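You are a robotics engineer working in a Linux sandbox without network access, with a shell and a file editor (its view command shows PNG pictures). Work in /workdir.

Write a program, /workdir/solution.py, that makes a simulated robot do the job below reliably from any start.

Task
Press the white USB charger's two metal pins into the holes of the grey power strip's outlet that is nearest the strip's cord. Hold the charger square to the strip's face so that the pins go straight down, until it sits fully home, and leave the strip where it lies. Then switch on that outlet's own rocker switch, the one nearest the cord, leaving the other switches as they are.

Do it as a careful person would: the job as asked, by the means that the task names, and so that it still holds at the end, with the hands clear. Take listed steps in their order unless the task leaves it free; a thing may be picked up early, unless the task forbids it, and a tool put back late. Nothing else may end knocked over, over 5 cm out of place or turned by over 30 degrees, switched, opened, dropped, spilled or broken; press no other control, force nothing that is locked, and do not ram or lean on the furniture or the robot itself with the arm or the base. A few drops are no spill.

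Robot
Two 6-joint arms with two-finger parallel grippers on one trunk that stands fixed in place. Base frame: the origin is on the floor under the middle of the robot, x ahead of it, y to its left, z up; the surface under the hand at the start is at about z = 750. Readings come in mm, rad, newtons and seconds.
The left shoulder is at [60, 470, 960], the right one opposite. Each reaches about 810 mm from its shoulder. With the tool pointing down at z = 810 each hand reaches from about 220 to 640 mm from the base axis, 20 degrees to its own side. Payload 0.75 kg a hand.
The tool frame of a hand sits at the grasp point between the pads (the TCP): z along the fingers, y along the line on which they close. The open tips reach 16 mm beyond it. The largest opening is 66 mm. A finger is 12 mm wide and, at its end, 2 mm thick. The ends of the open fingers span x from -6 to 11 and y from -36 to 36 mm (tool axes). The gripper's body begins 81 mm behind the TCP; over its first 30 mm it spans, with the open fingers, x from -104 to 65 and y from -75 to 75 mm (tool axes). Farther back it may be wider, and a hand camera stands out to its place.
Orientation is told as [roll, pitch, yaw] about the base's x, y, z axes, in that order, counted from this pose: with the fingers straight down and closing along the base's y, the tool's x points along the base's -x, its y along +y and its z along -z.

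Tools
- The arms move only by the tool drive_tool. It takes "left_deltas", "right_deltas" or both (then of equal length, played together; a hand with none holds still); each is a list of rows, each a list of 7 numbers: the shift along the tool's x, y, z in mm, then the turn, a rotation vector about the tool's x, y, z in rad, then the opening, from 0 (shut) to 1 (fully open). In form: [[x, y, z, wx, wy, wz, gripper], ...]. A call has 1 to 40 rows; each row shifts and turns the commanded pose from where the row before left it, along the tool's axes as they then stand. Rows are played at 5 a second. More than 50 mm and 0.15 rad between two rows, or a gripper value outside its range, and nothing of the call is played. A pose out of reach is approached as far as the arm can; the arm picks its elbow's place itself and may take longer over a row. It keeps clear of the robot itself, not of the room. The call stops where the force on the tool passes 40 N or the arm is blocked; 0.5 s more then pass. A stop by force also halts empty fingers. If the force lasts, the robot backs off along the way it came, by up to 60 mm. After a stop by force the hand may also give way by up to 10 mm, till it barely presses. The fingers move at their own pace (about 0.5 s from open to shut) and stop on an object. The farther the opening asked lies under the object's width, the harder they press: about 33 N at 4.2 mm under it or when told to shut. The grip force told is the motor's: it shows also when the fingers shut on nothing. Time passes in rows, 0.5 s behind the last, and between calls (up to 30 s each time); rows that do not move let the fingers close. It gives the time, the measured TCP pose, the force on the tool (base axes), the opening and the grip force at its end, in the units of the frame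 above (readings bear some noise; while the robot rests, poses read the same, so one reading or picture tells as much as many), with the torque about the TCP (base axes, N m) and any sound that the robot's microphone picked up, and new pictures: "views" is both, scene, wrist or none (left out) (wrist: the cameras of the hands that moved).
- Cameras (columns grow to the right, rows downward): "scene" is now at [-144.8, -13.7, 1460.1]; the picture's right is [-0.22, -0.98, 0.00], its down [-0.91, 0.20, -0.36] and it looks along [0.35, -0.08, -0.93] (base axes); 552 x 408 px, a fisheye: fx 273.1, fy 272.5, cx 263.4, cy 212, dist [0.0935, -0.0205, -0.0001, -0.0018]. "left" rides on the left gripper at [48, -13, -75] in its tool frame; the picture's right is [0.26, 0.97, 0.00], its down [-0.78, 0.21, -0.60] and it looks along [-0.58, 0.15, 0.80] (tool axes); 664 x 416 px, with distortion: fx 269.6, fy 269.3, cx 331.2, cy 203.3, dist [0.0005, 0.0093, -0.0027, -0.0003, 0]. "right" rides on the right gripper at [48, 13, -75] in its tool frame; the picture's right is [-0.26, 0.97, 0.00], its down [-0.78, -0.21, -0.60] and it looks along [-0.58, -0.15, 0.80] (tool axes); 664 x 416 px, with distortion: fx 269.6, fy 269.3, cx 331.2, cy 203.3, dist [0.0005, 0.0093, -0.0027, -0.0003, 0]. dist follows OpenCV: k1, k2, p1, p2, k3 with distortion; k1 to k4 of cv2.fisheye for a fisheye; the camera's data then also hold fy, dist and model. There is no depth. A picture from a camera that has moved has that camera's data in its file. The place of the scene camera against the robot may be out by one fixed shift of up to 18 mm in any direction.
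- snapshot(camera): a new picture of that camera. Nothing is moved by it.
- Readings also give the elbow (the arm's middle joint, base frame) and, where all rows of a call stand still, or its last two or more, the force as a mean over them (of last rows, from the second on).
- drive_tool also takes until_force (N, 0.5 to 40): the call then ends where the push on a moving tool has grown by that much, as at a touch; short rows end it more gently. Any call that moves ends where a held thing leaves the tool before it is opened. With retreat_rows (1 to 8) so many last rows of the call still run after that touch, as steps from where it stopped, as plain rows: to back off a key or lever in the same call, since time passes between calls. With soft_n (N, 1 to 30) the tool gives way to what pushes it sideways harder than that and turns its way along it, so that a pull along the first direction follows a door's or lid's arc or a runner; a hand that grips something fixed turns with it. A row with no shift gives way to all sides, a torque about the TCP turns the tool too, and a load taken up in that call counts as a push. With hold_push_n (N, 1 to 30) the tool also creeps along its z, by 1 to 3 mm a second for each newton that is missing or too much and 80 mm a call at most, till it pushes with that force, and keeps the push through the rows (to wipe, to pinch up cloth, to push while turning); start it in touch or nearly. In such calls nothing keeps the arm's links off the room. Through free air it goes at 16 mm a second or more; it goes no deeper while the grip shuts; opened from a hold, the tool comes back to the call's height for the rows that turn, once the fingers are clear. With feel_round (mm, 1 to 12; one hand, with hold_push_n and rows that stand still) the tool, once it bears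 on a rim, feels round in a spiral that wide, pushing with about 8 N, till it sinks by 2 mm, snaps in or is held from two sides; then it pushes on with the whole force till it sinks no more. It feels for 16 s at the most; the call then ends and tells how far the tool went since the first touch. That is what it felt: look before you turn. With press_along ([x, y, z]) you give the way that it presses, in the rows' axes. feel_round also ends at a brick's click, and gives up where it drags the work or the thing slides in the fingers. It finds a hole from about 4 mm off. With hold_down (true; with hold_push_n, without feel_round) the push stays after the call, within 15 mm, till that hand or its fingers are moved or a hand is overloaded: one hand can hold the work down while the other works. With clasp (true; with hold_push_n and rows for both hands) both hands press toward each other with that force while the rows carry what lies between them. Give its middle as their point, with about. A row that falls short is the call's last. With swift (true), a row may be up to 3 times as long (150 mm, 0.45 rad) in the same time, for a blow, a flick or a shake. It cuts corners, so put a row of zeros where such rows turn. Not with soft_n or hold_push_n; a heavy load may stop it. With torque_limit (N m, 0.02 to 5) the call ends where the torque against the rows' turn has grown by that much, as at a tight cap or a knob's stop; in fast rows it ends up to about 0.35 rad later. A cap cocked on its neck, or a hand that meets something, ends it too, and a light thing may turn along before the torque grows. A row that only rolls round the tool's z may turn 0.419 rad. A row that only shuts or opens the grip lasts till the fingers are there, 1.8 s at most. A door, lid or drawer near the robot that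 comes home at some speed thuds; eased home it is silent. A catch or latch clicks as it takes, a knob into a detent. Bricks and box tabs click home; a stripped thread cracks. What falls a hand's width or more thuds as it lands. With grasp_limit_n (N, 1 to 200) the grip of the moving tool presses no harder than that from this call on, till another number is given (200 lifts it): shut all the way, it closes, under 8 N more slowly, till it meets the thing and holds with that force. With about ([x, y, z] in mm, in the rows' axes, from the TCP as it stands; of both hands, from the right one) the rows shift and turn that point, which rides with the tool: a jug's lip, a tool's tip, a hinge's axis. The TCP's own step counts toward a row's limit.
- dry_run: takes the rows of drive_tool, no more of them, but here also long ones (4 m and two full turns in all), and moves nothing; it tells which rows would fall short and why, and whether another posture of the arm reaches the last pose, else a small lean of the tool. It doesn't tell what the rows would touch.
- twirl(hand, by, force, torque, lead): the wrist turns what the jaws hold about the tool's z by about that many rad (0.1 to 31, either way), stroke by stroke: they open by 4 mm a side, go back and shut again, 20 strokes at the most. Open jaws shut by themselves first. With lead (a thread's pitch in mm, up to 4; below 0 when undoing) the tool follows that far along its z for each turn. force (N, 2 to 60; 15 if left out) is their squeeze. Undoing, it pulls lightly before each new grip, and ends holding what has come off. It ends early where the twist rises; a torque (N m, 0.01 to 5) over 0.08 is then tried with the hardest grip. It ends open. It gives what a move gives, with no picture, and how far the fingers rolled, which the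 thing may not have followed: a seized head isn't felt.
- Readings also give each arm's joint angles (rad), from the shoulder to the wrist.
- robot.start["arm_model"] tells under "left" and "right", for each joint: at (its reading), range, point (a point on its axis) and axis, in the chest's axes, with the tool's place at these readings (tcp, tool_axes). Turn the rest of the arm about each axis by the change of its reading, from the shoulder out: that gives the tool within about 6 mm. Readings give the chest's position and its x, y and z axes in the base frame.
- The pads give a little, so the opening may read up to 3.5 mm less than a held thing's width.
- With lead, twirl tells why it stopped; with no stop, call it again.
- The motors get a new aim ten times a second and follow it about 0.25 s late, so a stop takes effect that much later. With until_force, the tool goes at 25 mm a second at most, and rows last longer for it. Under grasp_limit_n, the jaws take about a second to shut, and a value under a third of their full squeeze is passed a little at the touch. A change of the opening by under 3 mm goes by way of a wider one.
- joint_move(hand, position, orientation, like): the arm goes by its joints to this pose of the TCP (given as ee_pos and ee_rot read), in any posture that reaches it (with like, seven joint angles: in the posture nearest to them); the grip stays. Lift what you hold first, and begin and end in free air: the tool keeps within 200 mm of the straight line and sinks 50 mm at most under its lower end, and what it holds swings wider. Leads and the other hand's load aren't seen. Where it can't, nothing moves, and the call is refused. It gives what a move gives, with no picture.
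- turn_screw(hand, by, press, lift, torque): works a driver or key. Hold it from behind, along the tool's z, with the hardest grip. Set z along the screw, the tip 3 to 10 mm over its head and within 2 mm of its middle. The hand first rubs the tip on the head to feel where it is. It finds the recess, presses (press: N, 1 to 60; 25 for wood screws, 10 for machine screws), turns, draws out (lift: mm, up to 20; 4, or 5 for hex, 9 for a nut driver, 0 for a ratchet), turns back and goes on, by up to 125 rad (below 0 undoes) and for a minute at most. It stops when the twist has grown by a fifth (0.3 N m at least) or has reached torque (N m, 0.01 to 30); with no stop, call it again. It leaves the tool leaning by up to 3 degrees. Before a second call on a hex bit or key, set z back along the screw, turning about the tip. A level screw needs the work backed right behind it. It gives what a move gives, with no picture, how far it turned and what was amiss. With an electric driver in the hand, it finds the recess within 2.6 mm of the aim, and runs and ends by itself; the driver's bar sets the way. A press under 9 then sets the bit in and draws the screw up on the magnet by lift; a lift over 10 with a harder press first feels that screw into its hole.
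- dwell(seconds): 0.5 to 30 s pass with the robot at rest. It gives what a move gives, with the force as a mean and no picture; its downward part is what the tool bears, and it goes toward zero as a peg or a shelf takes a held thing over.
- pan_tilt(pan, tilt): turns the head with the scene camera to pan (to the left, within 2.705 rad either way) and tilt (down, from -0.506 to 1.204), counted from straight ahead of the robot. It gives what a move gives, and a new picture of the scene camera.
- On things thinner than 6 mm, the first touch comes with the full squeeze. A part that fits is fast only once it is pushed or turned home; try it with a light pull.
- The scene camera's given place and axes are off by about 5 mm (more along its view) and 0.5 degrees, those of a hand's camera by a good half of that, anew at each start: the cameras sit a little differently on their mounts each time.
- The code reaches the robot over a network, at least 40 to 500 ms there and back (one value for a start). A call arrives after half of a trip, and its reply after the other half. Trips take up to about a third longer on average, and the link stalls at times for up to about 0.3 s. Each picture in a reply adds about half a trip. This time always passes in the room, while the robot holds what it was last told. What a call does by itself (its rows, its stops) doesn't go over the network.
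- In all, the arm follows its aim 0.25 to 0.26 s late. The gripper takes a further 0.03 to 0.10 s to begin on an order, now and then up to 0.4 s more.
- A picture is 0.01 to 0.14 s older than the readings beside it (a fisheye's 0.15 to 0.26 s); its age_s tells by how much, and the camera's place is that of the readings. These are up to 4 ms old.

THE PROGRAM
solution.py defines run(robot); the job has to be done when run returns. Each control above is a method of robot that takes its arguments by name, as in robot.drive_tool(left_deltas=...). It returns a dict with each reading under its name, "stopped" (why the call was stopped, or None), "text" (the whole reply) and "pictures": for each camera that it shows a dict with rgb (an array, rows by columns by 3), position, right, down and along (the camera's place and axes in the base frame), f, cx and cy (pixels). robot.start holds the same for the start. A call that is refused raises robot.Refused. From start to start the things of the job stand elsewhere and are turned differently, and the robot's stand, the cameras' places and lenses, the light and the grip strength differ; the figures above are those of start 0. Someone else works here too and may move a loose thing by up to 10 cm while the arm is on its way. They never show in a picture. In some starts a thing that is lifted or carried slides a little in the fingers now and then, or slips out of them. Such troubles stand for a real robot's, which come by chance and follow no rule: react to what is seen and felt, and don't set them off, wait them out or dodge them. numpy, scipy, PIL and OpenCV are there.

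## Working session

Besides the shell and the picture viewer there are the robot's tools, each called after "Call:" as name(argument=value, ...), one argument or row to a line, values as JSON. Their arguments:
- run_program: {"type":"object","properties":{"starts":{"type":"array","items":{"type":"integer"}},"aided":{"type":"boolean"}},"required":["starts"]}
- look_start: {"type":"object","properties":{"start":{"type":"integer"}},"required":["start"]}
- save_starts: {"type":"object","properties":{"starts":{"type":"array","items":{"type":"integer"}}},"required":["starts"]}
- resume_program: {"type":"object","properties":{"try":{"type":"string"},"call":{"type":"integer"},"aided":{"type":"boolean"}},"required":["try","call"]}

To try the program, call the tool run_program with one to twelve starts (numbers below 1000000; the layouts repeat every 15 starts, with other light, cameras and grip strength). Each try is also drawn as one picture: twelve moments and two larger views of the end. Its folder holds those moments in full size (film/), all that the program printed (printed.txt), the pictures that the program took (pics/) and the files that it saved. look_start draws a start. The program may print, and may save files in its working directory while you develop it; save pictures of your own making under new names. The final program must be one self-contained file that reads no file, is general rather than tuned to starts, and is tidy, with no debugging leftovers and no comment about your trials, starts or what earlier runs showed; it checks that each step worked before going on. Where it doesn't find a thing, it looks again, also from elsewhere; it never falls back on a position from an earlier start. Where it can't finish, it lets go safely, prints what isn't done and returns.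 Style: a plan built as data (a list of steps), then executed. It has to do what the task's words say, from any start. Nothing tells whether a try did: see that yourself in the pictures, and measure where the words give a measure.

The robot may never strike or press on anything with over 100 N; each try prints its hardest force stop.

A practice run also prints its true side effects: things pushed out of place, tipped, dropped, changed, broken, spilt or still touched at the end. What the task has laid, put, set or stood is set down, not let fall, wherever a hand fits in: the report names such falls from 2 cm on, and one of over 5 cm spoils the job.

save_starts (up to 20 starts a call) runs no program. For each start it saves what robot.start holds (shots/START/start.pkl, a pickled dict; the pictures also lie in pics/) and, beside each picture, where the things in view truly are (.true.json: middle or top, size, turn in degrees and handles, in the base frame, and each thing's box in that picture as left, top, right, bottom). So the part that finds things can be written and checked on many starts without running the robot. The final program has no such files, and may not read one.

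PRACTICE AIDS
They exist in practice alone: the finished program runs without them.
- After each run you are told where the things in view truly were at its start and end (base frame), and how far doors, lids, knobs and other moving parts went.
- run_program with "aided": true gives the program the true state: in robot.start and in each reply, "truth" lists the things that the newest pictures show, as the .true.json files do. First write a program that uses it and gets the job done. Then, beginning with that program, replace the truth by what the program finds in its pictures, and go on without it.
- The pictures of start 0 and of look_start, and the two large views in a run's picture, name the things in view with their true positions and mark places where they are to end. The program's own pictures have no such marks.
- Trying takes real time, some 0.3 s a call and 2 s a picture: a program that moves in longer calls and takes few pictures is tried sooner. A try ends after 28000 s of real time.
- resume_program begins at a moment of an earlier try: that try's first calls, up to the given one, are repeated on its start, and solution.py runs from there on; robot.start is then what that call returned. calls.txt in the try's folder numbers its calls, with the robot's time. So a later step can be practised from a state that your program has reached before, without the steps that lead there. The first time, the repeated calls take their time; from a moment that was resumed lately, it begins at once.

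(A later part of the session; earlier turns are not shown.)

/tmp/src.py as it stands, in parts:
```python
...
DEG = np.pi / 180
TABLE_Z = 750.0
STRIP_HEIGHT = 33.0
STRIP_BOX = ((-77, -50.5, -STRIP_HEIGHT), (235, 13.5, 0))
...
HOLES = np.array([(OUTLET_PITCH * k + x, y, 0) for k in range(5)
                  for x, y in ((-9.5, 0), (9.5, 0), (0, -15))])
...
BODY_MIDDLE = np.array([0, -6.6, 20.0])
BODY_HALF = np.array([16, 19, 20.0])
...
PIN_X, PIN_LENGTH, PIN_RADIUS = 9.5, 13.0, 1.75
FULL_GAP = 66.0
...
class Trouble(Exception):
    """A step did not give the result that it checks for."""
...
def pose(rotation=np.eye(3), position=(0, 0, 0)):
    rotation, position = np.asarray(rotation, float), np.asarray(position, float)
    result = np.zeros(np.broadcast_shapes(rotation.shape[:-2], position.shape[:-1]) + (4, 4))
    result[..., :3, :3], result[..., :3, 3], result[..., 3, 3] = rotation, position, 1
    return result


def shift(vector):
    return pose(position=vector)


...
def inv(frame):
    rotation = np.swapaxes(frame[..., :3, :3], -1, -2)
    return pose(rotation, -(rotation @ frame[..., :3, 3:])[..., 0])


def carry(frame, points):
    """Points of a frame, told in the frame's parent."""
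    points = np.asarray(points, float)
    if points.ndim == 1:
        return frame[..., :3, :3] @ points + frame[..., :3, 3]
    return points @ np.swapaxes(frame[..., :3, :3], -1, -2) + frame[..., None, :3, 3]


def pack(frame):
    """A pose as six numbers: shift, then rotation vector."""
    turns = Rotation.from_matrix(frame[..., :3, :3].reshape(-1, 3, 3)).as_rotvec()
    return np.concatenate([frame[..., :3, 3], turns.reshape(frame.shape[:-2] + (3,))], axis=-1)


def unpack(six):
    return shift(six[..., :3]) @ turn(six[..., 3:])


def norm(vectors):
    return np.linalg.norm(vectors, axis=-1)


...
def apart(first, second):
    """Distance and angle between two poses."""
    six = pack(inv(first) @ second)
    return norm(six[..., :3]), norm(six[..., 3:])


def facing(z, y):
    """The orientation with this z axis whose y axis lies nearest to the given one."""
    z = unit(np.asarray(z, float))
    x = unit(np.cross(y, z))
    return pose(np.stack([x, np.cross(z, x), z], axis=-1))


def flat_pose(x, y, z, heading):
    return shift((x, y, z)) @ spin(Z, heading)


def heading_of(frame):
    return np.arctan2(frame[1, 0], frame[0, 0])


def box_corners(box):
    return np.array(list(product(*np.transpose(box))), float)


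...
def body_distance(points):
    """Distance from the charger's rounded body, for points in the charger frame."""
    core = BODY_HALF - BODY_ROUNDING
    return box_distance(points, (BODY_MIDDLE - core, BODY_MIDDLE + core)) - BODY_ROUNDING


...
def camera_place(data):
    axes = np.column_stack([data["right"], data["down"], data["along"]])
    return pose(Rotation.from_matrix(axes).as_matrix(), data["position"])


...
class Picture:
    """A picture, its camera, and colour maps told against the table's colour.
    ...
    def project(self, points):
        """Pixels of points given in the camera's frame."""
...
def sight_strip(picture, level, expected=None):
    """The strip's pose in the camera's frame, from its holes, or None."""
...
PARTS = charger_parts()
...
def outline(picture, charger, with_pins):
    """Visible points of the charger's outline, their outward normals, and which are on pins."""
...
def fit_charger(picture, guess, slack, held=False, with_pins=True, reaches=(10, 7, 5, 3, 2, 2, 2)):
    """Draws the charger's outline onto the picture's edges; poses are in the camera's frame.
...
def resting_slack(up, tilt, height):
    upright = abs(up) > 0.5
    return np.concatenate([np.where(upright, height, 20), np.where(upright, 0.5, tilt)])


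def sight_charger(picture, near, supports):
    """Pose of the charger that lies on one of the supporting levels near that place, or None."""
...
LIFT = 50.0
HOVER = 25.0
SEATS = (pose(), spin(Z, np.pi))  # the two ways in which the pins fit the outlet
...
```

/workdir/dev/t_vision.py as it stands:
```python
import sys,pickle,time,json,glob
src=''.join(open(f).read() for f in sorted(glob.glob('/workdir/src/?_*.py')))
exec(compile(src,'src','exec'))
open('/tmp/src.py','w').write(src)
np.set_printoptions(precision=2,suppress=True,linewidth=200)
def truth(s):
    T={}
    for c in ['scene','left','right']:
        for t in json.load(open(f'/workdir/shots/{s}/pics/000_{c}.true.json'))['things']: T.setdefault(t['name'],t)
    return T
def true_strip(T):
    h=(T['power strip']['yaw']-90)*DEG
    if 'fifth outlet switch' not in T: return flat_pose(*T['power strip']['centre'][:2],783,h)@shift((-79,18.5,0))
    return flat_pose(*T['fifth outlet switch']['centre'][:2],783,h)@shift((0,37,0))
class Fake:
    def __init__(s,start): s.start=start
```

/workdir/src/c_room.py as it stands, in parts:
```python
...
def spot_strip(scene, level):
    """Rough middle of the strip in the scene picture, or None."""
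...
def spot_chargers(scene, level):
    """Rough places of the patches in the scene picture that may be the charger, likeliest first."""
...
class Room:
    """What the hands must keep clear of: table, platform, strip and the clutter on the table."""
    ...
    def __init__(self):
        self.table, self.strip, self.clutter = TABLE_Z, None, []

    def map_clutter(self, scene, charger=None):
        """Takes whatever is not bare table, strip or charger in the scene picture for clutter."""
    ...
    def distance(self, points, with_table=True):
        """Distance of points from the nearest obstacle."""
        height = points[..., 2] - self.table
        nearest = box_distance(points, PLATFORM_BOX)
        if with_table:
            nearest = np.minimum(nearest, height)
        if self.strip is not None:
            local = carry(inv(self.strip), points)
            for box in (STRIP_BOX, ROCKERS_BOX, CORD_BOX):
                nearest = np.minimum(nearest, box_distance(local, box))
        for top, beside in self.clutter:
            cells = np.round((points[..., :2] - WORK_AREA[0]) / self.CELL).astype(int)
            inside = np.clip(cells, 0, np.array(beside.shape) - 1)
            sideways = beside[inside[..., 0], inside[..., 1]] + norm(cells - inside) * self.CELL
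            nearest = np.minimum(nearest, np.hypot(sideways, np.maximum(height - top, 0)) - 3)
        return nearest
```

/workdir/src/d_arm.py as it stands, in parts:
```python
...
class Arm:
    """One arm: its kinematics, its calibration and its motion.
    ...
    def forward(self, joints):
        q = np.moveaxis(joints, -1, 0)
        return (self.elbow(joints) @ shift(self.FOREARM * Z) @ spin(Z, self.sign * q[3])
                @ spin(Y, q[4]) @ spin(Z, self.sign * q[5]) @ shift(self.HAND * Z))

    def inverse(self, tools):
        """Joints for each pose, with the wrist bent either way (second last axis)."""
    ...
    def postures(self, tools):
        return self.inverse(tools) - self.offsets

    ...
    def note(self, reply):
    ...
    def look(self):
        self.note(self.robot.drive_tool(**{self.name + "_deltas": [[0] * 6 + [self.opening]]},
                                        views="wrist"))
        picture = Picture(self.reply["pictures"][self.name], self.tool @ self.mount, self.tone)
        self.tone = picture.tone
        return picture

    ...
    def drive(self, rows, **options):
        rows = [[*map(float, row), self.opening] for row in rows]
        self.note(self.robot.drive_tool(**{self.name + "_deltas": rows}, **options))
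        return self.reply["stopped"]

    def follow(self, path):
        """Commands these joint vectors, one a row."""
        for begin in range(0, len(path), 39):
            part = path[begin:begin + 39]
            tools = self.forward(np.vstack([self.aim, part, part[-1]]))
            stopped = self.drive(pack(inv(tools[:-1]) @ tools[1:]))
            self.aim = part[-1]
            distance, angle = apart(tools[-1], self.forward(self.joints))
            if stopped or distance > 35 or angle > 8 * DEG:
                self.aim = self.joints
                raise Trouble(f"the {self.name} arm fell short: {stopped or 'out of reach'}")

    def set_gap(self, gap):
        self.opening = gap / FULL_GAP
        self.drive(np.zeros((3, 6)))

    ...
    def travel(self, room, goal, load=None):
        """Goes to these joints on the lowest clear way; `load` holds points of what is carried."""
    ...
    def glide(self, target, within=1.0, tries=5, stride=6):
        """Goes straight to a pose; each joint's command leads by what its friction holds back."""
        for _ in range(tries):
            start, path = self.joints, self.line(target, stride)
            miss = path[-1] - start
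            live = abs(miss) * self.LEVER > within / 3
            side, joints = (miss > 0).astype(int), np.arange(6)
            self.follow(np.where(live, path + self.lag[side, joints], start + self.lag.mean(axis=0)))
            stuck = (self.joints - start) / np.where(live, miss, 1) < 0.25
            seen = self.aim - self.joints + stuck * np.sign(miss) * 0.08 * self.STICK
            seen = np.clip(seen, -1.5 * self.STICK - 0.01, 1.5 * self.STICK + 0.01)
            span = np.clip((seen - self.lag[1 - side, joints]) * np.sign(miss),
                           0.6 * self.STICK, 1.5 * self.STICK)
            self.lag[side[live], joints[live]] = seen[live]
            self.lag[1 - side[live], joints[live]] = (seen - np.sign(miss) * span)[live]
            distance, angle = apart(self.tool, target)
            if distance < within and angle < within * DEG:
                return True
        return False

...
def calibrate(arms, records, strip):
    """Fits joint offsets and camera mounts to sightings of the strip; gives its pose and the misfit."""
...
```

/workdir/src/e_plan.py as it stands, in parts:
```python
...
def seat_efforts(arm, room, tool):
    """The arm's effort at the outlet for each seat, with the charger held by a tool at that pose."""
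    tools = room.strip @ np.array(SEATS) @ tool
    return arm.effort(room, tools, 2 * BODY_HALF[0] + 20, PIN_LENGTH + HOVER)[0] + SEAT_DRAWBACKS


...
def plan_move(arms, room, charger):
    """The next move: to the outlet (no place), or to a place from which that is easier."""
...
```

```bash
cd /workdir; cat > src/f_job.py <<'EOF'
# ---------------------------------------------------------------- the job

def spread_out(views, count, first):
    """So many of these joint vectors, as unlike each other as can be, in a short order."""
    chosen = [views[norm(views - first).argmin()]]
    while len(chosen) < count:
        unlike = norm((views[:, None] - chosen) * (3, 3, 3, 1, 2, 0.7)).min(axis=1)
        chosen.append(views[unlike.argmax()])
    tour = [chosen.pop(0)]
    while chosen:
        tour.append(chosen.pop(norm(np.array(chosen) - tour[-1]).argmin()))
    return tour


def square_round(place, half):
    return place + box_corners(((-half, -half, 0), (half, half, 0)))


class Job:
    """The steps of the plan, and what they have found out so far."""

    def __init__(self, robot):
        self.robot, self.room = robot, Room()
        self.arms = [Arm(robot, name) for name in ("left", "right")]
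        self.arms_out = list(self.arms)
        self.scene_error = None
        self.charger = self.move = self.seat = None
        self.grip = None  # pose of the held charger in the tool frame

    @property
    def face(self):
        return self.room.table + STRIP_HEIGHT

    # looking

    def park(self, but=None):
        for arm in self.arms_out:
            if arm is not but:
                rest = shift((300, -450 * arm.sign, 1035)) @ facing(-Z, Y)
                arm.travel(self.room, arm.postures(rest)[0])
        self.arms_out = [but] if but else []

    def scene(self):
        self.park()
        data = self.robot.pan_tilt(pan=0, tilt=1.0)["pictures"]["scene"]
        place = camera_place(data)
        return Picture(data, place if self.scene_error is None else shift(-self.scene_error) @ place)

    def pictures_of(self, points, elevations, distances, count):
        """Hand camera pictures of these points, from unlike places, by the nearer arm first."""
        for arm in sorted(self.arms, key=lambda arm: norm(arm.shoulder - points.mean(axis=0))):
            views = arm.views(self.room, points, elevations, distances)
            if len(views):
                self.park(but=arm)
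                arm.set_gap(FULL_GAP)
                for joints in spread_out(views, count, np.median(views, axis=0)):
                    arm.travel(self.room, joints)
                    yield arm.look()

    def find_strip(self):
        scene = self.scene()
        self.room.strip = None
        self.room.map_clutter(scene)
        spotted = spot_strip(scene, self.face - STRIP_HEIGHT / 2)
        for place in ([] if spotted is None else [spotted]) + SEARCH_PLACES:
            for picture in self.pictures_of(square_round(place, 40), (60, 75), (260, 300), 2):
                sighting = sight_strip(picture, self.face)
                if sighting is not None and sighting.holes.sum() >= 13:
                    strip = picture.place @ sighting.pose
                    self.room.strip = flat_pose(*strip[:2, 3], self.face, heading_of(strip))
                    return
        raise Trouble("the strip was not found")

    def calibrate_arms(self):
        records = []
        for arm in self.arms_out + [arm for arm in self.arms if arm not in self.arms_out]:
            views = arm.views(self.room, carry(self.room.strip, HOLES), (40, 55, 70), (180, 225, 280))
            if len(views):
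                self.park(but=arm)
                for joints in spread_out(views, 6, arm.joints):
                    arm.travel(self.room, joints)
                    sighting = sight_strip(arm.look(), self.face, self.room.strip)
                    if sighting is not None and sighting.holes.sum() >= 12:
                        records.append((arm, arm.joints, sighting))
        if len(records) < 5:
            raise Trouble("the strip was seen too seldom")
        strip, misfit = calibrate(self.arms, records, self.room.strip)
        dbg("calibrated", len(records), "misfit", misfit, "strip", strip[:3, 3], heading_of(strip) / DEG)  # DEV
        for arm in self.arms: dbg(arm.name, arm.offsets / DEG, pack(inv(arm.given_mount) @ arm.mount) / (1, 1, 1, DEG, DEG, DEG))  # DEV
        if misfit > 6:
            for arm in self.arms:
                arm.offsets, arm.mount = np.zeros(6), arm.given_mount
            raise Trouble("the views of the strip do not agree")
        self.room.strip, self.room.table = strip, strip[2, 3] - STRIP_HEIGHT

    def find_charger(self):
        scene = self.scene()
        middle = carry(self.room.strip, np.mean(STRIP_BOX, axis=0))
        spotted = spot_strip(scene, middle[2])
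        dbg("scene strip error", None if spotted is None else spotted - middle)  # DEV
        if spotted is not None and self.scene_error is None and norm(spotted - middle) < 32:
            self.scene_error = spotted - middle
            scene.place = shift(-self.scene_error) @ scene.place
        self.room.map_clutter(scene)
        for place in spot_chargers(scene, self.room.table + 19)[:3] + SEARCH_PLACES:
            for picture in self.pictures_of(square_round(place, 22), (65, 78), (170, 210), 2):
                self.charger = sight_charger(picture, place, (self.room.table, self.face))
                if self.charger is not None:
                    dbg("charger", carry(self.charger, BODY_MIDDLE), "up", self.charger[2, :3], "pins", -self.charger[:3, 2], "scene", place)  # DEV
                    self.room.map_clutter(scene, self.charger)
                    return
        raise Trouble("the charger was not found")

    # carrying

    def follow_charger(self, arm):
        """Checks from near by that the charger still lies there, and refines its pose."""
        picture = arm.look()
        match = fit_charger(picture, inv(picture.place) @ self.charger,
                            resting_slack(self.charger[2, :3], 0.02, 2.0))
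        seen = picture.place @ match.pose
        dbg("near look", match.body, match.pins, pack(inv(self.charger) @ seen) / (1, 1, 1, DEG, DEG, DEG), show=(picture, match.pose))  # DEV
        distance, angle = apart(self.charger @ shift(BODY_MIDDLE), seen @ shift(BODY_MIDDLE))
        if match.body < 0.5 or distance > 12 or angle > 12 * DEG:
            raise Trouble("the charger no longer lies where it was")
        self.charger = seen

    def check_grip(self):
        """Finds how the charger sits in the fingers now; gives the picture."""
        arm = self.move.arm
        picture = arm.look()
        if arm.gap < 2 * BODY_HALF[0] - 7:
            self.grip = None
            raise Trouble("the charger is not between the fingers")
        match = fit_charger(picture, inv(arm.mount) @ self.grip, (6, 6, 6, 0.2, 0.1, 0.1), held=True)
        dbg("grip", arm.gap, match.body, match.pins, pack(self.move.hold.tool @ arm.mount @ match.pose) / (1, 1, 1, DEG, DEG, DEG), show=(picture, match.pose))  # DEV
        if match.body < 0.4:
            raise Trouble("the charger can't be made out in the fingers")
        self.grip = arm.mount @ match.pose
        return picture

    def take(self):
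        arm, hold, _ = self.move
        self.park(but=arm)
        arm.set_gap(hold.gap)
        self.room.charger = self.charger
        arm.travel(self.room, arm.effort(self.room, (self.charger @ hold.tool)[None], hold.gap, LIFT)[1][0])
        self.room.charger = None
        arm.glide(shift(LIFT * Z) @ self.charger @ hold.tool, within=3)
        for height in (LIFT, 20):
            arm.glide(shift(height * Z) @ self.charger @ hold.tool, within=2)
            self.follow_charger(arm)
        arm.glide(self.charger @ hold.tool, within=1.5)
        self.grip = inv(arm.tool) @ self.charger
        arm.set_gap(0)
        arm.glide(shift(25 * Z) @ arm.tool, within=5)
        self.check_grip()

    def bring_over(self, charger, rise):
        """Carries the charger to so far above this pose."""
        arm = self.move.arm
        effort, joints = arm.effort(self.room, (charger @ inv(self.grip))[None], arm.gap, rise)
        arm.travel(self.room, joints[0], carry(self.grip, np.vstack(PARTS)[::10]))

    def release(self):
        arm, hold, _ = self.move
        arm.set_gap(hold.gap)
        self.grip = None
        arm.glide(shift(LIFT * Z) @ arm.tool, within=6)

    def lay_down(self, place):
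        arm = self.move.arm
        self.bring_over(place, 35)
        self.check_grip()
        tool = place @ self.move.hold.tool
        lowest = carry(tool @ self.grip, PARTS[0])[:, 2].min()
        arm.glide(shift((self.room.table - lowest + 8) * Z) @ tool, within=3)
        arm.glide(shift((self.room.table - lowest - 0.5) * Z) @ tool, within=2, tries=3)
        self.charger = self.room.charger = place
        self.release()

    def lay_handy(self):
        for _ in range(5):
            self.room.charger = None
            self.move = plan_move(self.arms, self.room, self.charger)
            dbg("move", self.move.arm.name, (self.charger @ self.move.hold.tool)[:3, 2], self.move.hold.gap, self.move.hold.drawback, None if self.move.place is None else (carry(self.move.place, BODY_MIDDLE), -self.move.place[:3, 2]))  # DEV
            if self.move.place is None:
                return
            self.take()
            self.lay_down(self.move.place)
            self.find_charger()
        raise Trouble("the charger does not come to lie handy")

    # plugging in

    def bring_to_outlet(self):
        efforts = seat_efforts(self.move.arm, self.room, inv(self.grip))
        dbg("seats", efforts)  # DEV
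        if efforts.min() == np.inf:
            raise Trouble("the charger sits too badly in the fingers")
        self.seat = SEATS[efforts.argmin()]
        self.bring_over(self.room.strip @ self.seat, PIN_LENGTH + HOVER)

    def sight_outlet(self):
        """Looks at pins and holes; gives the charger's pose against its home."""
        picture = self.check_grip()
        sighting = sight_strip(picture, self.face, self.room.strip)
        if sighting is None:
            raise Trouble("the outlet can't be made out")
        strip = picture.place @ sighting.pose
        dbg("outlet", sighting.holes.sum(), pack(inv(self.room.strip) @ strip) / (1, 1, 1, DEG, DEG, DEG), show=(picture, inv(self.move.arm.mount) @ self.grip, sighting.pose))  # DEV
        self.home = strip @ self.seat
        off = inv(self.home) @ self.move.arm.tool @ self.grip
        dbg("   tips", carry(off, -PIN_LENGTH * Z), pack(off)[3:] / DEG)  # DEV
        return off

    def steer_pins(self):
        arm = self.move.arm
        self.sight_outlet()
        for height in (12, 5, 5):
            arm.glide(self.home @ shift((PIN_LENGTH + height) * Z) @ inv(self.grip), within=0.7)
            self.sight_outlet()


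SEARCH_PLACES = [np.array([x, y, TABLE_Z + 20.0]) for x in (420, 560, 290) for y in (0, -170, 170)]

Step = namedtuple("Step", "name action back_to")

PLAN = [
    Step("find the strip", Job.find_strip, "find the strip"),
    Step("calibrate the arms", Job.calibrate_arms, "find the strip"),
    Step("find the charger", Job.find_charger, "find the charger"),
    Step("lay the charger handy", Job.lay_handy, "find the charger"),
    Step("take the charger", Job.take, "find the charger"),
    Step("bring it to the outlet", Job.bring_to_outlet, "find the charger"),
    Step("steer the pins to the holes", Job.steer_pins, "find the charger"),
]


def run(robot):
    job = Job(robot)
    names, at = [step.name for step in PLAN], 0
    job, at = resumed(job, robot, names)  # DEV
    while at < len(PLAN):
        step = PLAN[at]
        if checkpoint(job, step.name): return  # DEV
        try:
            step.action(job)
            at += 1
        except (Trouble, robot.Refused) as trouble:
            print(f"{step.name}: {trouble}")
            return
EOF
python3 - <<'EOF'
p='/workdir/src/c_room.py';s=open(p).read()
s=s.replace("self.table, self.strip, self.clutter = TABLE_Z, None, []","self.table, self.strip, self.charger, self.clutter = TABLE_Z, None, None, []")
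s=s.replace('''        for top, beside in self.clutter:''','''        if self.charger is not None:
            nearest = np.minimum(nearest, body_distance(carry(inv(self.charger), points)))
        for top, beside in self.clutter:''')
open(p,'w').write(s)
p='/workdir/src/d_arm.py';s=open(p).read()
s=s.replace('''            distance, angle = apart(self.tool, target)
            if distance < within''','''            distance, angle = apart(self.tool, target)
            dbg("     glide", self.name, self.tool[:3, 3] - target[:3, 3], angle / DEG, "dq", 1e3 * (self.joints - path[-1]), "lag", 1e3 * (self.aim - self.joints), quiet=True)  # DEV
            if distance < within''')
s=s.replace('''            distance, angle = apart(tools[-1], self.forward(self.joints))
''','''            distance, angle = apart(tools[-1], self.forward(self.joints))
            if len(part) > 10: dbg("     follow", self.name, len(part), "to", part[-1], "lag", 1e3 * (self.aim - self.joints), distance, quiet=True)  # DEV
''')
open(p,'w').write(s)
EOF
cat > dev/wrap.py <<'EOF'


# ================================================================ practice-only wrapper
import pickle, base64, zlib, io, traceback, time as _time
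np.set_printoptions(precision=2, suppress=True, linewidth=220)
_LOG, _TEXT, _SHOWN = [], [], [0]
_CALLS = [RESUME_CALL]


def dbg(*args, quiet=False, show=None):
    text = f"[{_CALLS[0]}] " + " ".join(f"{a:.2f}" if isinstance(a, (float, np.floating)) else str(a) for a in args)
    _TEXT.append(text)
    if not quiet and VERBOSE:
        print(text)
    if show is not None:
        picture, charger, strip = (*show, None)[:3]
        k = 2
        im = cv2.resize(np.clip(picture.rgb * 1.3, 0, 255).astype(np.uint8)[..., ::-1], None, fx=k, fy=k, interpolation=cv2.INTER_CUBIC)
        def dots(px, colour, r=1):
            for p in px:
                cv2.circle(im, tuple(int(v) for v in ((p + .5) * k - .5) * 8), r * 6, colour, -1, cv2.LINE_AA, 3)
        if charger is not None:
            dots(picture.project(carry(charger, outline(picture, charger, True)[0][::2])), (0, 255, 0))
        if strip is not None:
            dots(picture.project(carry(strip, HOLES)), (0, 0, 255), 2)
        cv2.imwrite(f"seen_{_CALLS[0]:03d}.jpg", im)


class _Robot:
    def __init__(self, robot):
        self._robot, self.start, self.Refused = robot, robot.start, robot.Refused
        _LOG.append((RESUME_CALL, "start", {}, dict(robot.start)))

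    def __getattr__(self, name):
        def call(**kw):
            _CALLS[0] += 1
            reply = getattr(self._robot, name)(**kw)
            _LOG.append((_CALLS[0], name, kw, dict(reply)))
            return reply
        return call


def _plain(x):
    if isinstance(x, Arm):
        return ("ARM", x.name)
    if isinstance(x, tuple) and hasattr(x, "_fields"):
        return ("NT", type(x).__name__, [_plain(v) for v in x])
    if isinstance(x, list):
        return [_plain(v) for v in x]
    return x


def _unplain(x, job):
    if isinstance(x, tuple) and len(x) and isinstance(x[0], str):
        if x[0] == "ARM":
            return job.arms[x[1] == "right"]
        if x[0] == "NT":
            return globals()[x[1]](*[_unplain(v, job) for v in x[2]])
    if isinstance(x, list):
        return [_unplain(v, job) for v in x]
    return x


def checkpoint(job, name):
    state = dict(step=name, call=_CALLS[0], room=dict(vars(job.room)),
                 arms=[{k: v for k, v in vars(a).items() if k not in ("robot", "reply")} for a in job.arms],
                 job={k: _plain(v) for k, v in vars(job).items() if k not in ("robot", "room", "arms")})
    pickle.dump(state, open(f"state_{_CALLS[0]:03d}.pkl", "wb"))
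    dbg("==", name)
    if name == STOP_AT:
        experiment(job)
        return True


def resumed(job, robot, names):
    if not RESUME_STATE:
        return job, 0
    state = pickle.loads(zlib.decompress(base64.b64decode(RESUME_STATE)))
    vars(job.room).update(state["room"])
    for arm, own in zip(job.arms, state["arms"]):
        vars(arm).update(own)
    vars(job).update({k: _unplain(v, job) for k, v in state["job"].items()})
    if state["step"] not in names:
        experiment(job)
        return job, len(names)
    return job, names.index(state["step"])


_run = run


def run(robot):
    t = _time.process_time()
    try:
        if RESUME_STATE:
            robot.start.setdefault("pictures", {})
            for name in ("left", "right"):
                robot.start["pictures"].setdefault(name, dict(right=X, down=Y, along=Z, position=X))
        _run(_Robot(robot))
    except Exception:
        print(traceback.format_exc()[-1500:])
    finally:
        print("calls", _CALLS[0], "cpu", round(_time.process_time() - t))
        open("debug.txt", "w").write("\n".join(_TEXT) + "\n")
        pickle.dump(_LOG, open("log.pkl", "wb"))
EOF
cat > dev/build.py <<'EOF'
"""build.py [--final] [--quiet] [--state FILE] [--stop STEP] [--exp FILE]"""
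import sys,glob,base64,zlib,pickle,argparse
ap=argparse.ArgumentParser();ap.add_argument('--final',action='store_true');ap.add_argument('--quiet',action='store_true')
ap.add_argument('--state');ap.add_argument('--stop');ap.add_argument('--exp');a=ap.parse_args()
src=''.join(open(f).read() for f in sorted(glob.glob('/workdir/src/?_*.py')))
if a.final:
    src=''.join(l for l in src.splitlines(True) if not l.rstrip().endswith('# DEV'))
else:
    blob,call='',0
    if a.state:
        raw=open(a.state,'rb').read();st=pickle.loads(raw);call=st['call'];blob=base64.b64encode(zlib.compress(raw)).decode()
        print('resume at call',call,'step',st['step'])
    src+=f"\n\nRESUME_STATE={blob!r}\nRESUME_CALL={call}\nSTOP_AT={a.stop!r}\nVERBOSE={not a.quiet}\n"
    src+=open(a.exp).read() if a.exp else "def experiment(job): pass\n"
    src+=open('/workdir/dev/wrap.py').read()
compile(src,'solution.py','exec')
open('/workdir/solution.py','w').write(src)
EOF
cat >> dev/t_vision.py <<'EOF'
def dbg(*a,**k): pass
EOF
python3 dev/build.py
```

```text
(no output)
```

Call:
run_program(
  starts=[3],
  aided=true,
)

```text
start 3: the program ran to its end; ended at 83 s after 28 calls; force stops 0; side effects: none; picture: runs/005_start3/film.png
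truly, at the start (base frame, mm): USB charger middle [510.0, -94.0, 769.0], turned -143.0 degrees; power strip middle [445.0, 134.0, 766.0], turned 70.0 degrees; fifth outlet switch middle [364.0, 145.0, 784.0], turned to -11.0 degrees (shut -11.0, open 11.0); sealer arm middle [622.0, -703.0, 920.0], turned to -0.0 degrees (shut 0.0, open 70.0); pillow biscuit middle [444.0, -506.0, 755.0], turned -102.0 degrees; chocolate tart middle [460.0, -482.0, 766.0], turned -33.0 degrees; pillow biscuit middle [449.0, -486.0, 755.0], turned -68.0 degrees; pillow biscuit middle [434.0, -467.0, 755.0], turned -3.0 degrees; pillow biscuit middle [434.0, -456.0, 765.0], turned 32.0 degrees; sealer outlet switch middle [405.0, 130.0, 784.0], turned to 11.0 degrees (shut -11.0, open 11.0); pillow biscuit middle [454.0, -460.0, 755.0], turned 20.0 degrees; pillow biscuit middle [432.0, -450.0, 755.0], turned 27.0 degrees; pillow biscuit middle [440.0, -434.0, 767.0], turned 23.0 degrees; third outlet switch middle [445.0, 115.0, 784.0], turned to -11.0 degrees (shut -11.0, open 11.0); pillow biscuit middle [427.0, -435.0, 755.0], turned 16.0 degrees; pillow biscuit middle [409.0, -429.0, 755.0], turned -69.0 degrees
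truly, at the end (base frame, mm): USB charger middle [510.0, -94.0, 769.0], turned -143.0 degrees; power strip middle [445.0, 134.0, 766.0], turned 70.0 degrees; fifth outlet switch middle [364.0, 145.0, 784.0], turned to -11.0 degrees (shut -11.0, open 11.0); sealer outlet switch middle [405.0, 130.0, 784.0], turned to 11.0 degrees (shut -11.0, open 11.0); third outlet switch middle [445.0, 115.0, 784.0], turned to -11.0 degrees (shut -11.0, open 11.0); second outlet switch middle [486.0, 100.0, 784.0], turned to 11.0 degrees (shut -11.0, open 11.0); first outlet switch middle [526.0, 85.0, 784.0], turned to 11.0 degrees (shut -11.0, open 11.0); blue marker pen middle [597.0, -188.0, 822.0], turned -57.0 degrees; sticky label middle [469.0, -213.0, 752.0], turned -59.0 degrees; mix label middle [585.0, 320.0, 750.0], turned -78.0 degrees; mesh pen holder middle [570.0, -216.0, 796.0], turned -86.0 degrees; blue marker cap middle [597.0, -204.0, 768.0], turned -57.0 degrees; tart label middle [635.0, 335.0, 750.0], turned -98.0 degrees; backing paper middle [635.0, 335.0, 750.0], turned -98.0 degrees; tongs middle [600.0, 525.0, 765.0], turned -84.0 degrees
truly, parts that move: fifth outlet switch turns from -11 (shut) to 11 (open) degrees: -11 at the start, -11 to -11 on the way, -11 at the end; sealer arm turns from 0 (shut) to 70 (open) degrees: -0 at the start, -0 to -0 on the way, -0 at the end; sealer outlet switch turns from -11 (shut) to 11 (open) degrees: 11 at the start, 11 to 11 on the way, 11 at the end; third outlet switch turns from -11 (shut) to 11 (open) degrees: -11 at the start, -11 to -11 on the way, -11 at the end; second outlet switch turns from -11 (shut) to 11 (open) degrees: 11 at the start, 11 to 11 on the way, 11 at the end; first outlet switch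 turns from -11 (shut) to 11 (open) degrees: 11 at the start, 11 to 11 on the way, 11 at the end; kitchen scale tare button slides from 0 (shut) to 2 (open) mm: -0 at the start, -0 to -0 on the way, -0 at the end
[0] == find the strip
[8] == calibrate the arms
calibrate the arms: the right arm fell short: out of reach
calls 28 cpu 3
```

```bash
cd /workdir; cat runs/005_start3/debug.txt; python3 - <<'EOF'
exec(open('/workdir/dev/t_vision.py').read())
L=pickle.load(open('runs/005_start3/log.pkl','rb'))
for n,name,kw,r in L[-7:]:
    print(n,name,{k:(len(v) if isinstance(v,list) else v) for k,v in kw.items()},r['time'],r['right_ee_pos'],r['right_joint angles'],r['stopped'])
print(L[-1][3]['text'])
EOF
```

```text
[0] == find the strip
[1]      follow left 11 to [ 0.08 -0.39  2.04  0.    1.49  0.08] lag [ -1.86 -14.43   7.31  -5.2   -6.49  -1.45] 2.44
[2]      follow right 13 to [ 0.08 -0.39  2.04  0.    1.49  0.08] lag [ -1.03 -10.94   1.13   8.43   2.09   0.23] 3.09
[5]      follow left 17 to [ 0.67  0.44  1.21  0.06  1.47 -0.05] lag [-0.4   7.57 -3.85  4.   -3.59 -8.24] 3.07
[7]      follow left 21 to [ 0.71 -0.11  2.19  0.1   0.48  1.61] lag [  2.25 -17.74   7.62   2.92  -9.64   4.34] 5.45
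[8] == calibrate the arms
[11]      follow left 17 to [ 1.18  0.6   1.24 -0.63  1.48  1.97] lag [ 0.87  4.87 -1.21  1.25 -1.4   1.63] 2.37
[15]      follow left 36 to [ 0.22  0.95  0.64  0.61  1.88 -1.5 ] lag [ -2.02   0.29   7.15  -2.52  -2.25 -10.64] 2.66
[17]      follow left 14 to [ 0.17  0.31  1.74  0.75  1.1  -2.59] lag [ -2.34 -28.1    6.87  -1.42  -5.26  -0.08] 10.10
[19]      follow left 11 to [ 0.53 -0.14  2.39  0.74  0.25 -2.16] lag [  3.04 -17.74   7.22  -6.67  -7.28   7.51] 4.66
[21]      follow left 28 to [ 0.08 -0.39  2.04  0.    1.49  0.08] lag [ -2.17  -9.64 -12.72  -6.4    5.82   2.42] 6.45
[22]      follow right 25 to [ 0.93  0.52  1.4   0.22  0.61 -0.29] lag [ -1.06  -4.43 -13.32  28.32  -7.32 -12.23] 10.94
[26]      follow right 12 to [ 0.7   0.87  0.74  0.56  1.21 -1.51] lag [ -5.2    0.38 -18.24  14.47   6.52  -5.48] 7.94
22 drive_tool {'right_deltas': 26} 69.0 [396.7, 20.6, 921.5] [0.932, 0.524, 0.0, 1.405, 0.195, 0.623, -0.281] None
23 drive_tool {'right_deltas': 1, 'views': 'wrist'} 70.1 [397.1, 21.2, 922.0] [0.932, 0.524, 0.0, 1.405, 0.197, 0.62, -0.281] None
24 drive_tool {'right_deltas': 7} 72.8 [448.7, 6.7, 919.6] [0.733, 0.702, 0.0, 1.115, 0.607, 0.963, -0.648] None
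25 drive_tool {'right_deltas': 1, 'views': 'wrist'} 73.8 [448.7, 6.8, 919.6] [0.733, 0.702, 0.0, 1.115, 0.609, 0.963, -0.648] None
26 drive_tool {'right_deltas': 13} 77.7 [474.9, 13.6, 924.2] [0.709, 0.874, 0.0, 0.761, 0.546, 1.199, -1.501] None
27 drive_tool {'right_deltas': 1, 'views': 'wrist'} 78.7 [475.0, 13.6, 924.2] [0.709, 0.874, 0.0, 0.761, 0.546, 1.199, -1.501] None
28 drive_tool {'right_deltas': 11} 82.3 [391.5, 68.7, 920.8] [1.084, 0.822, 0.0, 0.806, -0.223, 1.148, -0.92] None
time: 82.3
left_ee_pos: [299.7, 449.3, 1032.6]
left_ee_rot: [-0.005, 0.009, 0.0]
left_force: [4.6, -0.9, -1.4]
left_torque: [-0.12, -0.11, 0.0]
left_finger_gap: 65.9
left_grasp_force: 0.0
left_joint angles: [0.082, -0.382, 0.0, 2.047, 0.005, 1.484, 0.08]
left_elbow: [3.9, 475.1, 1260.9]
right_ee_pos: [391.5, 68.7, 920.8]
right_ee_rot: [-0.422, -0.035, 2.063]
right_force: [7.8, 13.8, -2.1]
right_torque: [-0.16, 0.22, -0.01]
right_finger_gap: 65.9
right_grasp_force: 0.0
right_joint angles: [1.084, 0.822, 0.0, 0.806, -0.223, 1.148, -0.92]
right_elbow: [182.1, -240.1, 1119.9]
right joints allow a turn about the tool's z of: [3.84, -2.094]
chest position: [-0.0, 0.1, 959.9]
chest axes: [[1.0, 0.0, 0.0], [0.0, 1.0, 0.0], [0.0, 0.0, 1.0]]
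head pan, tilt: [-0.002, 0.998]
```

```bash
cd /workdir; python3 - <<'EOF'
exec(open('/workdir/dev/t_vision.py').read())
L=pickle.load(open('runs/005_start3/log.pkl','rb'))
arm=Arm(Fake(L[0][3]),'right')
cmd=arm.forward(arm.joints)
for n,name,kw,r in L[1:]:
    if 'right_deltas' in kw:
        for row in kw['right_deltas']:
            cmd=cmd@unpack(np.array(row[:6]))
            if n>=26: print(n,np.array(row),cmd[:3,3],arm.inverse(cmd)[0])
        arm.note(r);print(n,'meas',arm.joints,apart(cmd,arm.forward(arm.joints)),arm.forward(arm.joints)[:3,3]-cmd[:3,3])
EOF
```

```text
2 meas [ 0.08 -0.38  2.04 -0.01  1.48  0.08] (np.float64(3.0886890422960294), np.float64(0.011581261844733952)) [ 1.6 -1.3 -2.3]
22 meas [ 0.93  0.52  1.41  0.2   0.62 -0.28] (np.float64(10.937641444021153), np.float64(0.03264930274199635)) [-1.2  -5.5  -9.38]
23 meas [ 0.93  0.52  1.41  0.2   0.62 -0.28] (np.float64(10.171668392278402), np.float64(0.02996700117055762)) [-0.8  -4.9  -8.88]
24 meas [ 0.73  0.7   1.12  0.61  0.96 -0.65] (np.float64(8.284110209102186), np.float64(0.027660259443116796)) [-1.8  -1.93 -7.85]
25 meas [ 0.73  0.7   1.12  0.61  0.97 -0.65] (np.float64(8.261408111425382), np.float64(0.026764250708902454)) [-1.8  -1.83 -7.85]
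26 [ 3.68 -3.    5.03  0.01  0.03 -0.08  1.  ] [451.41   8.22 920.61] [ 0.73  0.72  1.08  0.61  0.99 -0.72]
26 [-2.5  -1.85 -0.1  -0.    0.   -0.08  1.  ] [454.06   9.5  921.61] [ 0.73  0.73  1.05  0.6   1.01 -0.79]
26 [-2.22 -2.02 -0.2  -0.    0.   -0.08  1.  ] [456.66  10.64 922.61] [ 0.73  0.74  1.02  0.6   1.03 -0.86]
26 [-1.93 -2.16 -0.3  -0.    0.   -0.08  1.  ] [459.2   11.65 923.62] [ 0.72  0.76  0.99  0.59  1.05 -0.93]
26 [-1.63 -2.26 -0.4  -0.    0.   -0.08  1.  ] [461.68  12.51 924.62] [ 0.72  0.77  0.96  0.59  1.07 -1.01]
26 [-1.33 -2.32 -0.49 -0.    0.   -0.08  1.  ] [464.1   13.23 925.63] [ 0.72  0.79  0.93  0.59  1.09 -1.08]
26 [-1.04 -2.35 -0.58 -0.    0.   -0.08  1.  ] [466.47  13.82 926.63] [ 0.72  0.8   0.9   0.58  1.11 -1.15]
26 [-0.74 -2.35 -0.67 -0.    0.   -0.08  1.  ] [468.77  14.27 927.64] [ 0.71  0.82  0.87  0.58  1.13 -1.22]
26 [-0.46 -2.31 -0.76 -0.    0.   -0.08  1.  ] [471.01  14.59 928.64] [ 0.71  0.83  0.84  0.57  1.15 -1.29]
26 [-0.18 -2.25 -0.85 -0.    0.   -0.08  1.  ] [473.19  14.77 929.65] [ 0.71  0.85  0.81  0.57  1.17 -1.36]
26 [ 0.08 -2.15 -0.93 -0.    0.   -0.08  1.  ] [475.31  14.81 930.65] [ 0.71  0.86  0.77  0.57  1.19 -1.43]
26 [ 0.32 -2.02 -1.02 -0.    0.   -0.08  1.  ] [477.36  14.73 931.66] [ 0.7   0.87  0.74  0.56  1.21 -1.51]
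26 [0. 0. 0. 0. 0. 0. 1.] [477.36  14.73 931.66] [ 0.7   0.87  0.74  0.56  1.21 -1.51]
26 meas [ 0.71  0.87  0.76  0.55  1.2  -1.5 ] (np.float64(7.935259563301562), np.float64(0.019895275613571108)) [-2.46 -1.13 -7.46]
27 [0. 0. 0. 0. 0. 0. 1.] [477.36  14.73 931.66] [ 0.7   0.87  0.74  0.56  1.21 -1.51]
27 meas [ 0.71  0.87  0.77  0.55  1.2  -1.5 ] (np.float64(7.90482607228785), np.float64(0.01971409731012575)) [-2.36 -1.13 -7.46]
28 [-6.82  9.1   7.46 -0.    0.07 -0.    1.  ] [465.56  19.94 927.35] [ 0.75  0.85  0.77  0.47  1.19 -1.44]
28 [-10.28   4.64   0.96   0.01   0.06  -0.01   1.  ] [456.52  25.97 930.5 ] [ 0.78  0.84  0.77  0.4   1.19 -1.39]
28 [-10.     4.36   0.22   0.01   0.05  -0.01   1.  ] [447.84  31.78 933.65] [ 0.82  0.82  0.78  0.32  1.18 -1.33]
28 [-9.77  4.1  -0.44  0.02  0.05 -0.01  1.  ] [439.44  37.45 936.81] [ 0.86  0.81  0.78  0.25  1.18 -1.27]
28 [-9.59  3.85 -1.04  0.02  0.05 -0.01  1.  ] [431.28  43.05 939.96] [ 0.89  0.8   0.78  0.17  1.17 -1.21]
28 [-9.47  3.61 -1.59  0.03  0.05 -0.01  1.  ] [423.29  48.65 943.11] [ 0.93  0.79  0.79  0.1   1.17 -1.15]
28 [-9.42  3.4  -2.1   0.03  0.05 -0.01  1.  ] [415.37  54.32 946.26] [ 0.97  0.78  0.79  0.02  1.16 -1.1 ]
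28 [-9.44  3.21 -2.59  0.03  0.04 -0.01  1.  ] [407.47  60.13 949.41] [ 1.01  0.78  0.8  -0.05  1.15 -1.04]
28 [-9.53  3.05 -3.06  0.04  0.04 -0.01  1.  ] [399.48  66.11 952.56] [ 1.04  0.77  0.8  -0.13  1.15 -0.98]
28 [-9.69  2.91 -3.53  0.04  0.04 -0.01  1.  ] [391.33  72.31 955.71] [ 1.08  0.77  0.8  -0.21  1.14 -0.92]
28 [0. 0. 0. 0. 0. 0. 1.] [391.33  72.31 955.71] [ 1.08  0.77  0.8  -0.21  1.14 -0.92]
28 meas [ 1.08  0.82  0.81 -0.22  1.15 -0.92] (np.float64(35.100170210949614), np.float64(0.06321723131017817)) [  0.17  -3.61 -34.91]
```

```bash
cd /workdir; cat > dev/exp_fric.py <<'EOF'
def experiment(job):
    out=[]
    job.park()
    for arm in job.arms:
        def go(q,n,still):
            path=arm.aim+np.outer(np.arange(1,n+1)/n,q-arm.aim)
            tools=arm.forward(np.vstack([arm.aim,path]+[path[-1]]*still))
            arm.drive(pack(inv(tools[:-1])@tools[1:]));arm.aim=q
        for r,tilt in ((300,0),(450,0),(560,0),(520,50),(690,45)):
            d=np.array([np.cos(.8),np.sin(.8)*arm.sign,0])
            tool=shift(arm.shoulder*(1,1,0)+d*r+940*Z)@facing(-Z*np.cos(tilt*DEG)+d*np.sin(tilt*DEG),np.cross(Z,d))
            q=arm.postures(tool);q=q[abs(q[:,3]).argmin()]
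            go(q,25,1)
            for sg in (1,-1):
                go(q+sg*np.array([.03,.05,.04,.04,.04,.04])*(1,1,-1,1,1,1),4,1)
                a=arm.aim-arm.joints
                go(arm.aim,1,4);b=arm.aim-arm.joints
                out.append((arm.name,r,tilt,sg,arm.joints,a,b))
                dbg(arm.name,r,tilt,sg,(1e3*a).round(),(1e3*b).round(),arm.reply[arm.name+'_force'],quiet=True)
        job.arms_out=[arm];job.park()
    pickle.dump(out,open('fric.pkl','wb'))
EOF
sed -i 's/distance > 35 or angle > 8 \* DEG/distance > 70 or angle > 10 * DEG/' src/d_arm.py
python3 dev/build.py --stop "find the strip" --exp dev/exp_fric.py
```

```text
(no output)
```

Call:
run_program(
  starts=[3,7,9],
  aided=true,
)

```text
start 3: the program ran to its end; ended at 155 s after 54 calls; force stops 0; side effects: none; picture: runs/006_start3/film.png
truly, at the start (base frame, mm): USB charger middle [510.0, -94.0, 769.0], turned -143.0 degrees; power strip middle [445.0, 134.0, 766.0], turned 70.0 degrees; fifth outlet switch middle [364.0, 145.0, 784.0], turned to -11.0 degrees (shut -11.0, open 11.0); sealer arm middle [622.0, -703.0, 920.0], turned to -0.0 degrees (shut 0.0, open 70.0); pillow biscuit middle [444.0, -506.0, 755.0], turned -102.0 degrees; chocolate tart middle [460.0, -482.0, 766.0], turned -33.0 degrees; pillow biscuit middle [449.0, -486.0, 755.0], turned -68.0 degrees; pillow biscuit middle [434.0, -467.0, 755.0], turned -3.0 degrees; pillow biscuit middle [434.0, -456.0, 765.0], turned 32.0 degrees; sealer outlet switch middle [405.0, 130.0, 784.0], turned to 11.0 degrees (shut -11.0, open 11.0); pillow biscuit middle [454.0, -460.0, 755.0], turned 20.0 degrees; pillow biscuit middle [432.0, -450.0, 755.0], turned 27.0 degrees; pillow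 biscuit middle [440.0, -434.0, 767.0], turned 23.0 degrees; third outlet switch middle [445.0, 115.0, 784.0], turned to -11.0 degrees (shut -11.0, open 11.0); pillow biscuit middle [427.0, -435.0, 755.0], turned 16.0 degrees; pillow biscuit middle [409.0, -429.0, 755.0], turned -69.0 degrees
truly, at the end (base frame, mm): USB charger middle [510.0, -94.0, 769.0], turned -143.0 degrees; power strip middle [445.0, 134.0, 766.0], turned 70.0 degrees; fifth outlet switch middle [364.0, 145.0, 784.0], turned to -11.0 degrees (shut -11.0, open 11.0); pillow biscuit middle [434.0, -456.0, 765.0], turned 32.0 degrees; pillow biscuit middle [409.0, -429.0, 755.0], turned -69.0 degrees; pillow biscuit middle [440.0, -434.0, 767.0], turned 23.0 degrees; pillow biscuit middle [427.0, -435.0, 755.0], turned 16.0 degrees; pillow biscuit middle [432.0, -450.0, 755.0], turned 27.0 degrees; pillow biscuit middle [434.0, -467.0, 755.0], turned -3.0 degrees; chocolate tart middle [460.0, -482.0, 766.0], turned -33.0 degrees; pillow biscuit middle [449.0, -486.0, 755.0], turned -68.0 degrees; pillow biscuit middle [444.0, -506.0, 755.0], turned -102.0 degrees; chocolate tart middle [454.0, -432.0, 756.0], turned -72.0 degrees; pillow biscuit middle [454.0, -460.0, 755.0], turned 20.0 degrees; pillow biscuit middle [471.0, -455.0, 755.0], turned -2.0 degrees; pillow biscuit middle [484.0, -470.0, 755.0], turned -60.0 degrees
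truly, parts that move: fifth outlet switch turns from -11 (shut) to 11 (open) degrees: -11 at the start, -11 to -11 on the way, -11 at the end; sealer arm turns from 0 (shut) to 70 (open) degrees: -0 at the start, -0 to -0 on the way, -0 at the end; sealer outlet switch turns from -11 (shut) to 11 (open) degrees: 11 at the start, 11 to 11 on the way, 11 at the end; third outlet switch turns from -11 (shut) to 11 (open) degrees: -11 at the start, -11 to -11 on the way, -11 at the end; second outlet switch turns from -11 (shut) to 11 (open) degrees: 11 at the start, 11 to 11 on the way, 11 at the end; kitchen scale tare button slides from 0 (shut) to 2 (open) mm: -0 at the start, -0 to -0 on the way, -0 at the end
[0] == find the strip
calls 54 cpu 0

start 7: the program ran to its end; ended at 144 s after 54 calls; force stops 0; side effects: none; picture: runs/006_start7/film.png
truly, at the start (base frame, mm): USB charger middle [368.0, -25.0, 769.0], turned 137.0 degrees; power strip middle [382.0, 106.0, 766.0], turned 115.0 degrees; fifth outlet switch middle [318.0, 56.0, 784.0], turned to -11.0 degrees (shut -11.0, open 11.0); sealer outlet switch middle [357.0, 74.0, 784.0], turned to 11.0 degrees (shut -11.0, open 11.0); blue marker pen middle [497.0, -188.0, 822.0], turned -57.0 degrees; third outlet switch middle [396.0, 93.0, 784.0], turned to -11.0 degrees (shut -11.0, open 11.0); second outlet switch middle [435.0, 111.0, 784.0], turned to 11.0 degrees (shut -11.0, open 11.0); first outlet switch middle [474.0, 130.0, 784.0], turned to 11.0 degrees (shut -11.0, open 11.0); mesh pen holder middle [470.0, -216.0, 796.0], turned -86.0 degrees; sticky label middle [369.0, -213.0, 752.0], turned -59.0 degrees; backing paper middle [369.0, -213.0, 750.0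], turned -59.0 degrees; blue marker cap middle [497.0, -204.0, 768.0], turned -57.0 degrees; mix label middle [485.0, 320.0, 750.0], turned -78.0 degrees; backing paper middle [485.0, 320.0, 750.0], turned -78.0 degrees; tart label middle [535.0, 335.0, 750.0], turned -98.0 degrees; backing paper middle [535.0, 335.0, 750.0], turned -98.0 degrees
truly, at the end (base frame, mm): USB charger middle [368.0, -25.0, 769.0], turned 137.0 degrees; power strip middle [382.0, 106.0, 766.0], turned 115.0 degrees; fifth outlet switch middle [318.0, 56.0, 784.0], turned to -11.0 degrees (shut -11.0, open 11.0); pillow biscuit middle [340.0, -434.0, 767.0], turned 23.0 degrees; pillow biscuit middle [334.0, -456.0, 765.0], turned 32.0 degrees; chocolate tart middle [360.0, -482.0, 766.0], turned -33.0 degrees; pillow biscuit middle [309.0, -429.0, 755.0], turned -69.0 degrees; pillow biscuit middle [332.0, -450.0, 755.0], turned 27.0 degrees; pillow biscuit middle [327.0, -435.0, 755.0], turned 16.0 degrees; pillow biscuit middle [334.0, -467.0, 755.0], turned -3.0 degrees; chocolate tart middle [354.0, -432.0, 756.0], turned -72.0 degrees; pillow biscuit middle [354.0, -460.0, 755.0], turned 20.0 degrees; pillow biscuit middle [349.0, -486.0, 755.0], turned -68.0 degrees; pillow biscuit middle [344.0, -506.0, 755.0], turned -102.0 degrees; pillow biscuit middle [372.0, -455.0, 755.0], turned -2.0 degrees; pillow biscuit middle [384.0, -470.0, 755.0], turned -60.0 degrees
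truly, parts that move: fifth outlet switch turns from -11 (shut) to 11 (open) degrees: -11 at the start, -11 to -11 on the way, -11 at the end; sealer outlet switch turns from -11 (shut) to 11 (open) degrees: 11 at the start, 11 to 11 on the way, 11 at the end; third outlet switch turns from -11 (shut) to 11 (open) degrees: -11 at the start, -11 to -11 on the way, -11 at the end; second outlet switch turns from -11 (shut) to 11 (open) degrees: 11 at the start, 11 to 11 on the way, 11 at the end; first outlet switch turns from -11 (shut) to 11 (open) degrees: 11 at the start, 11 to 11 on the way, 11 at the end
[0] == find the strip
calls 54 cpu 0

start 9: the program ran to its end; ended at 145 s after 54 calls; force stops 0; side effects: none; picture: runs/006_start9/film.png
truly, at the start (base frame, mm): USB charger middle [606.0, -91.0, 769.0], turned 64.0 degrees; power strip middle [426.0, 35.0, 766.0], turned 106.0 degrees; fifth outlet switch middle [355.0, -5.0, 784.0], turned to -11.0 degrees (shut -11.0, open 11.0); third outlet switch middle [438.0, 20.0, 784.0], turned to -11.0 degrees (shut -11.0, open 11.0); sealer outlet switch middle [397.0, 8.0, 784.0], turned to 11.0 degrees (shut -11.0, open 11.0); second outlet switch middle [479.0, 32.0, 784.0], turned to 11.0 degrees (shut -11.0, open 11.0); first outlet switch middle [521.0, 44.0, 784.0], turned to 11.0 degrees (shut -11.0, open 11.0); mix label middle [585.0, 270.0, 750.0], turned -78.0 degrees; backing paper middle [585.0, 270.0, 750.0], turned -78.0 degrees; sealer arm middle [622.0, -753.0, 920.0], turned to -0.0 degrees (shut 0.0, open 70.0); tart label middle [635.0, 285.0, 750.0], turned -98.0 degrees; backing paper middle [635.0, 285.0, 750.0], turned -98.0 degrees; pillow biscuit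 middle [443.0, -556.0, 755.0], turned -102.0 degrees; chocolate tart middle [460.0, -532.0, 766.0], turned -33.0 degrees; pillow biscuit middle [449.0, -536.0, 755.0], turned -68.0 degrees; pillow biscuit middle [434.0, -506.0, 765.0], turned 32.0 degrees
truly, at the end (base frame, mm): USB charger middle [606.0, -91.0, 769.0], turned 64.0 degrees; power strip middle [426.0, 35.0, 766.0], turned 106.0 degrees; fifth outlet switch middle [355.0, -5.0, 784.0], turned to -11.0 degrees (shut -11.0, open 11.0); pillow biscuit middle [409.0, -479.0, 755.0], turned -69.0 degrees; pillow biscuit middle [440.0, -484.0, 767.0], turned 23.0 degrees; pillow biscuit middle [434.0, -506.0, 765.0], turned 32.0 degrees; pillow biscuit middle [427.0, -485.0, 755.0], turned 16.0 degrees; pillow biscuit middle [432.0, -500.0, 755.0], turned 27.0 degrees; pillow biscuit middle [434.0, -517.0, 755.0], turned -3.0 degrees; chocolate tart middle [453.0, -482.0, 756.0], turned -72.0 degrees; chocolate tart middle [460.0, -532.0, 766.0], turned -33.0 degrees; pillow biscuit middle [454.0, -510.0, 755.0], turned 20.0 degrees; pillow biscuit middle [449.0, -536.0, 755.0], turned -68.0 degrees; pillow biscuit middle [443.0, -556.0, 755.0], turned -102.0 degrees; pillow biscuit middle [471.0, -505.0, 755.0], turned -2.0 degrees; pillow biscuit middle [487.0, -496.0, 755.0], turned -52.0 degrees
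truly, parts that move: fifth outlet switch turns from -11 (shut) to 11 (open) degrees: -11 at the start, -11 to -11 on the way, -11 at the end; third outlet switch turns from -11 (shut) to 11 (open) degrees: -11 at the start, -11 to -11 on the way, -11 at the end; sealer outlet switch turns from -11 (shut) to 11 (open) degrees: 11 at the start, 11 to 11 on the way, 11 at the end; second outlet switch turns from -11 (shut) to 11 (open) degrees: 11 at the start, 11 to 11 on the way, 11 at the end; first outlet switch turns from -11 (shut) to 11 (open) degrees: 11 at the start, 11 to 11 on the way, 11 at the end; sealer arm turns from 0 (shut) to 70 (open) degrees: -0 at the start, -0 to -0 on the way, -0 at the end; kitchen scale tare button slides from 0 (shut) to 2 (open) mm: -0 at the start, -0 to -0 on the way, -0 at the end
[0] == find the strip
calls 54 cpu 0
```

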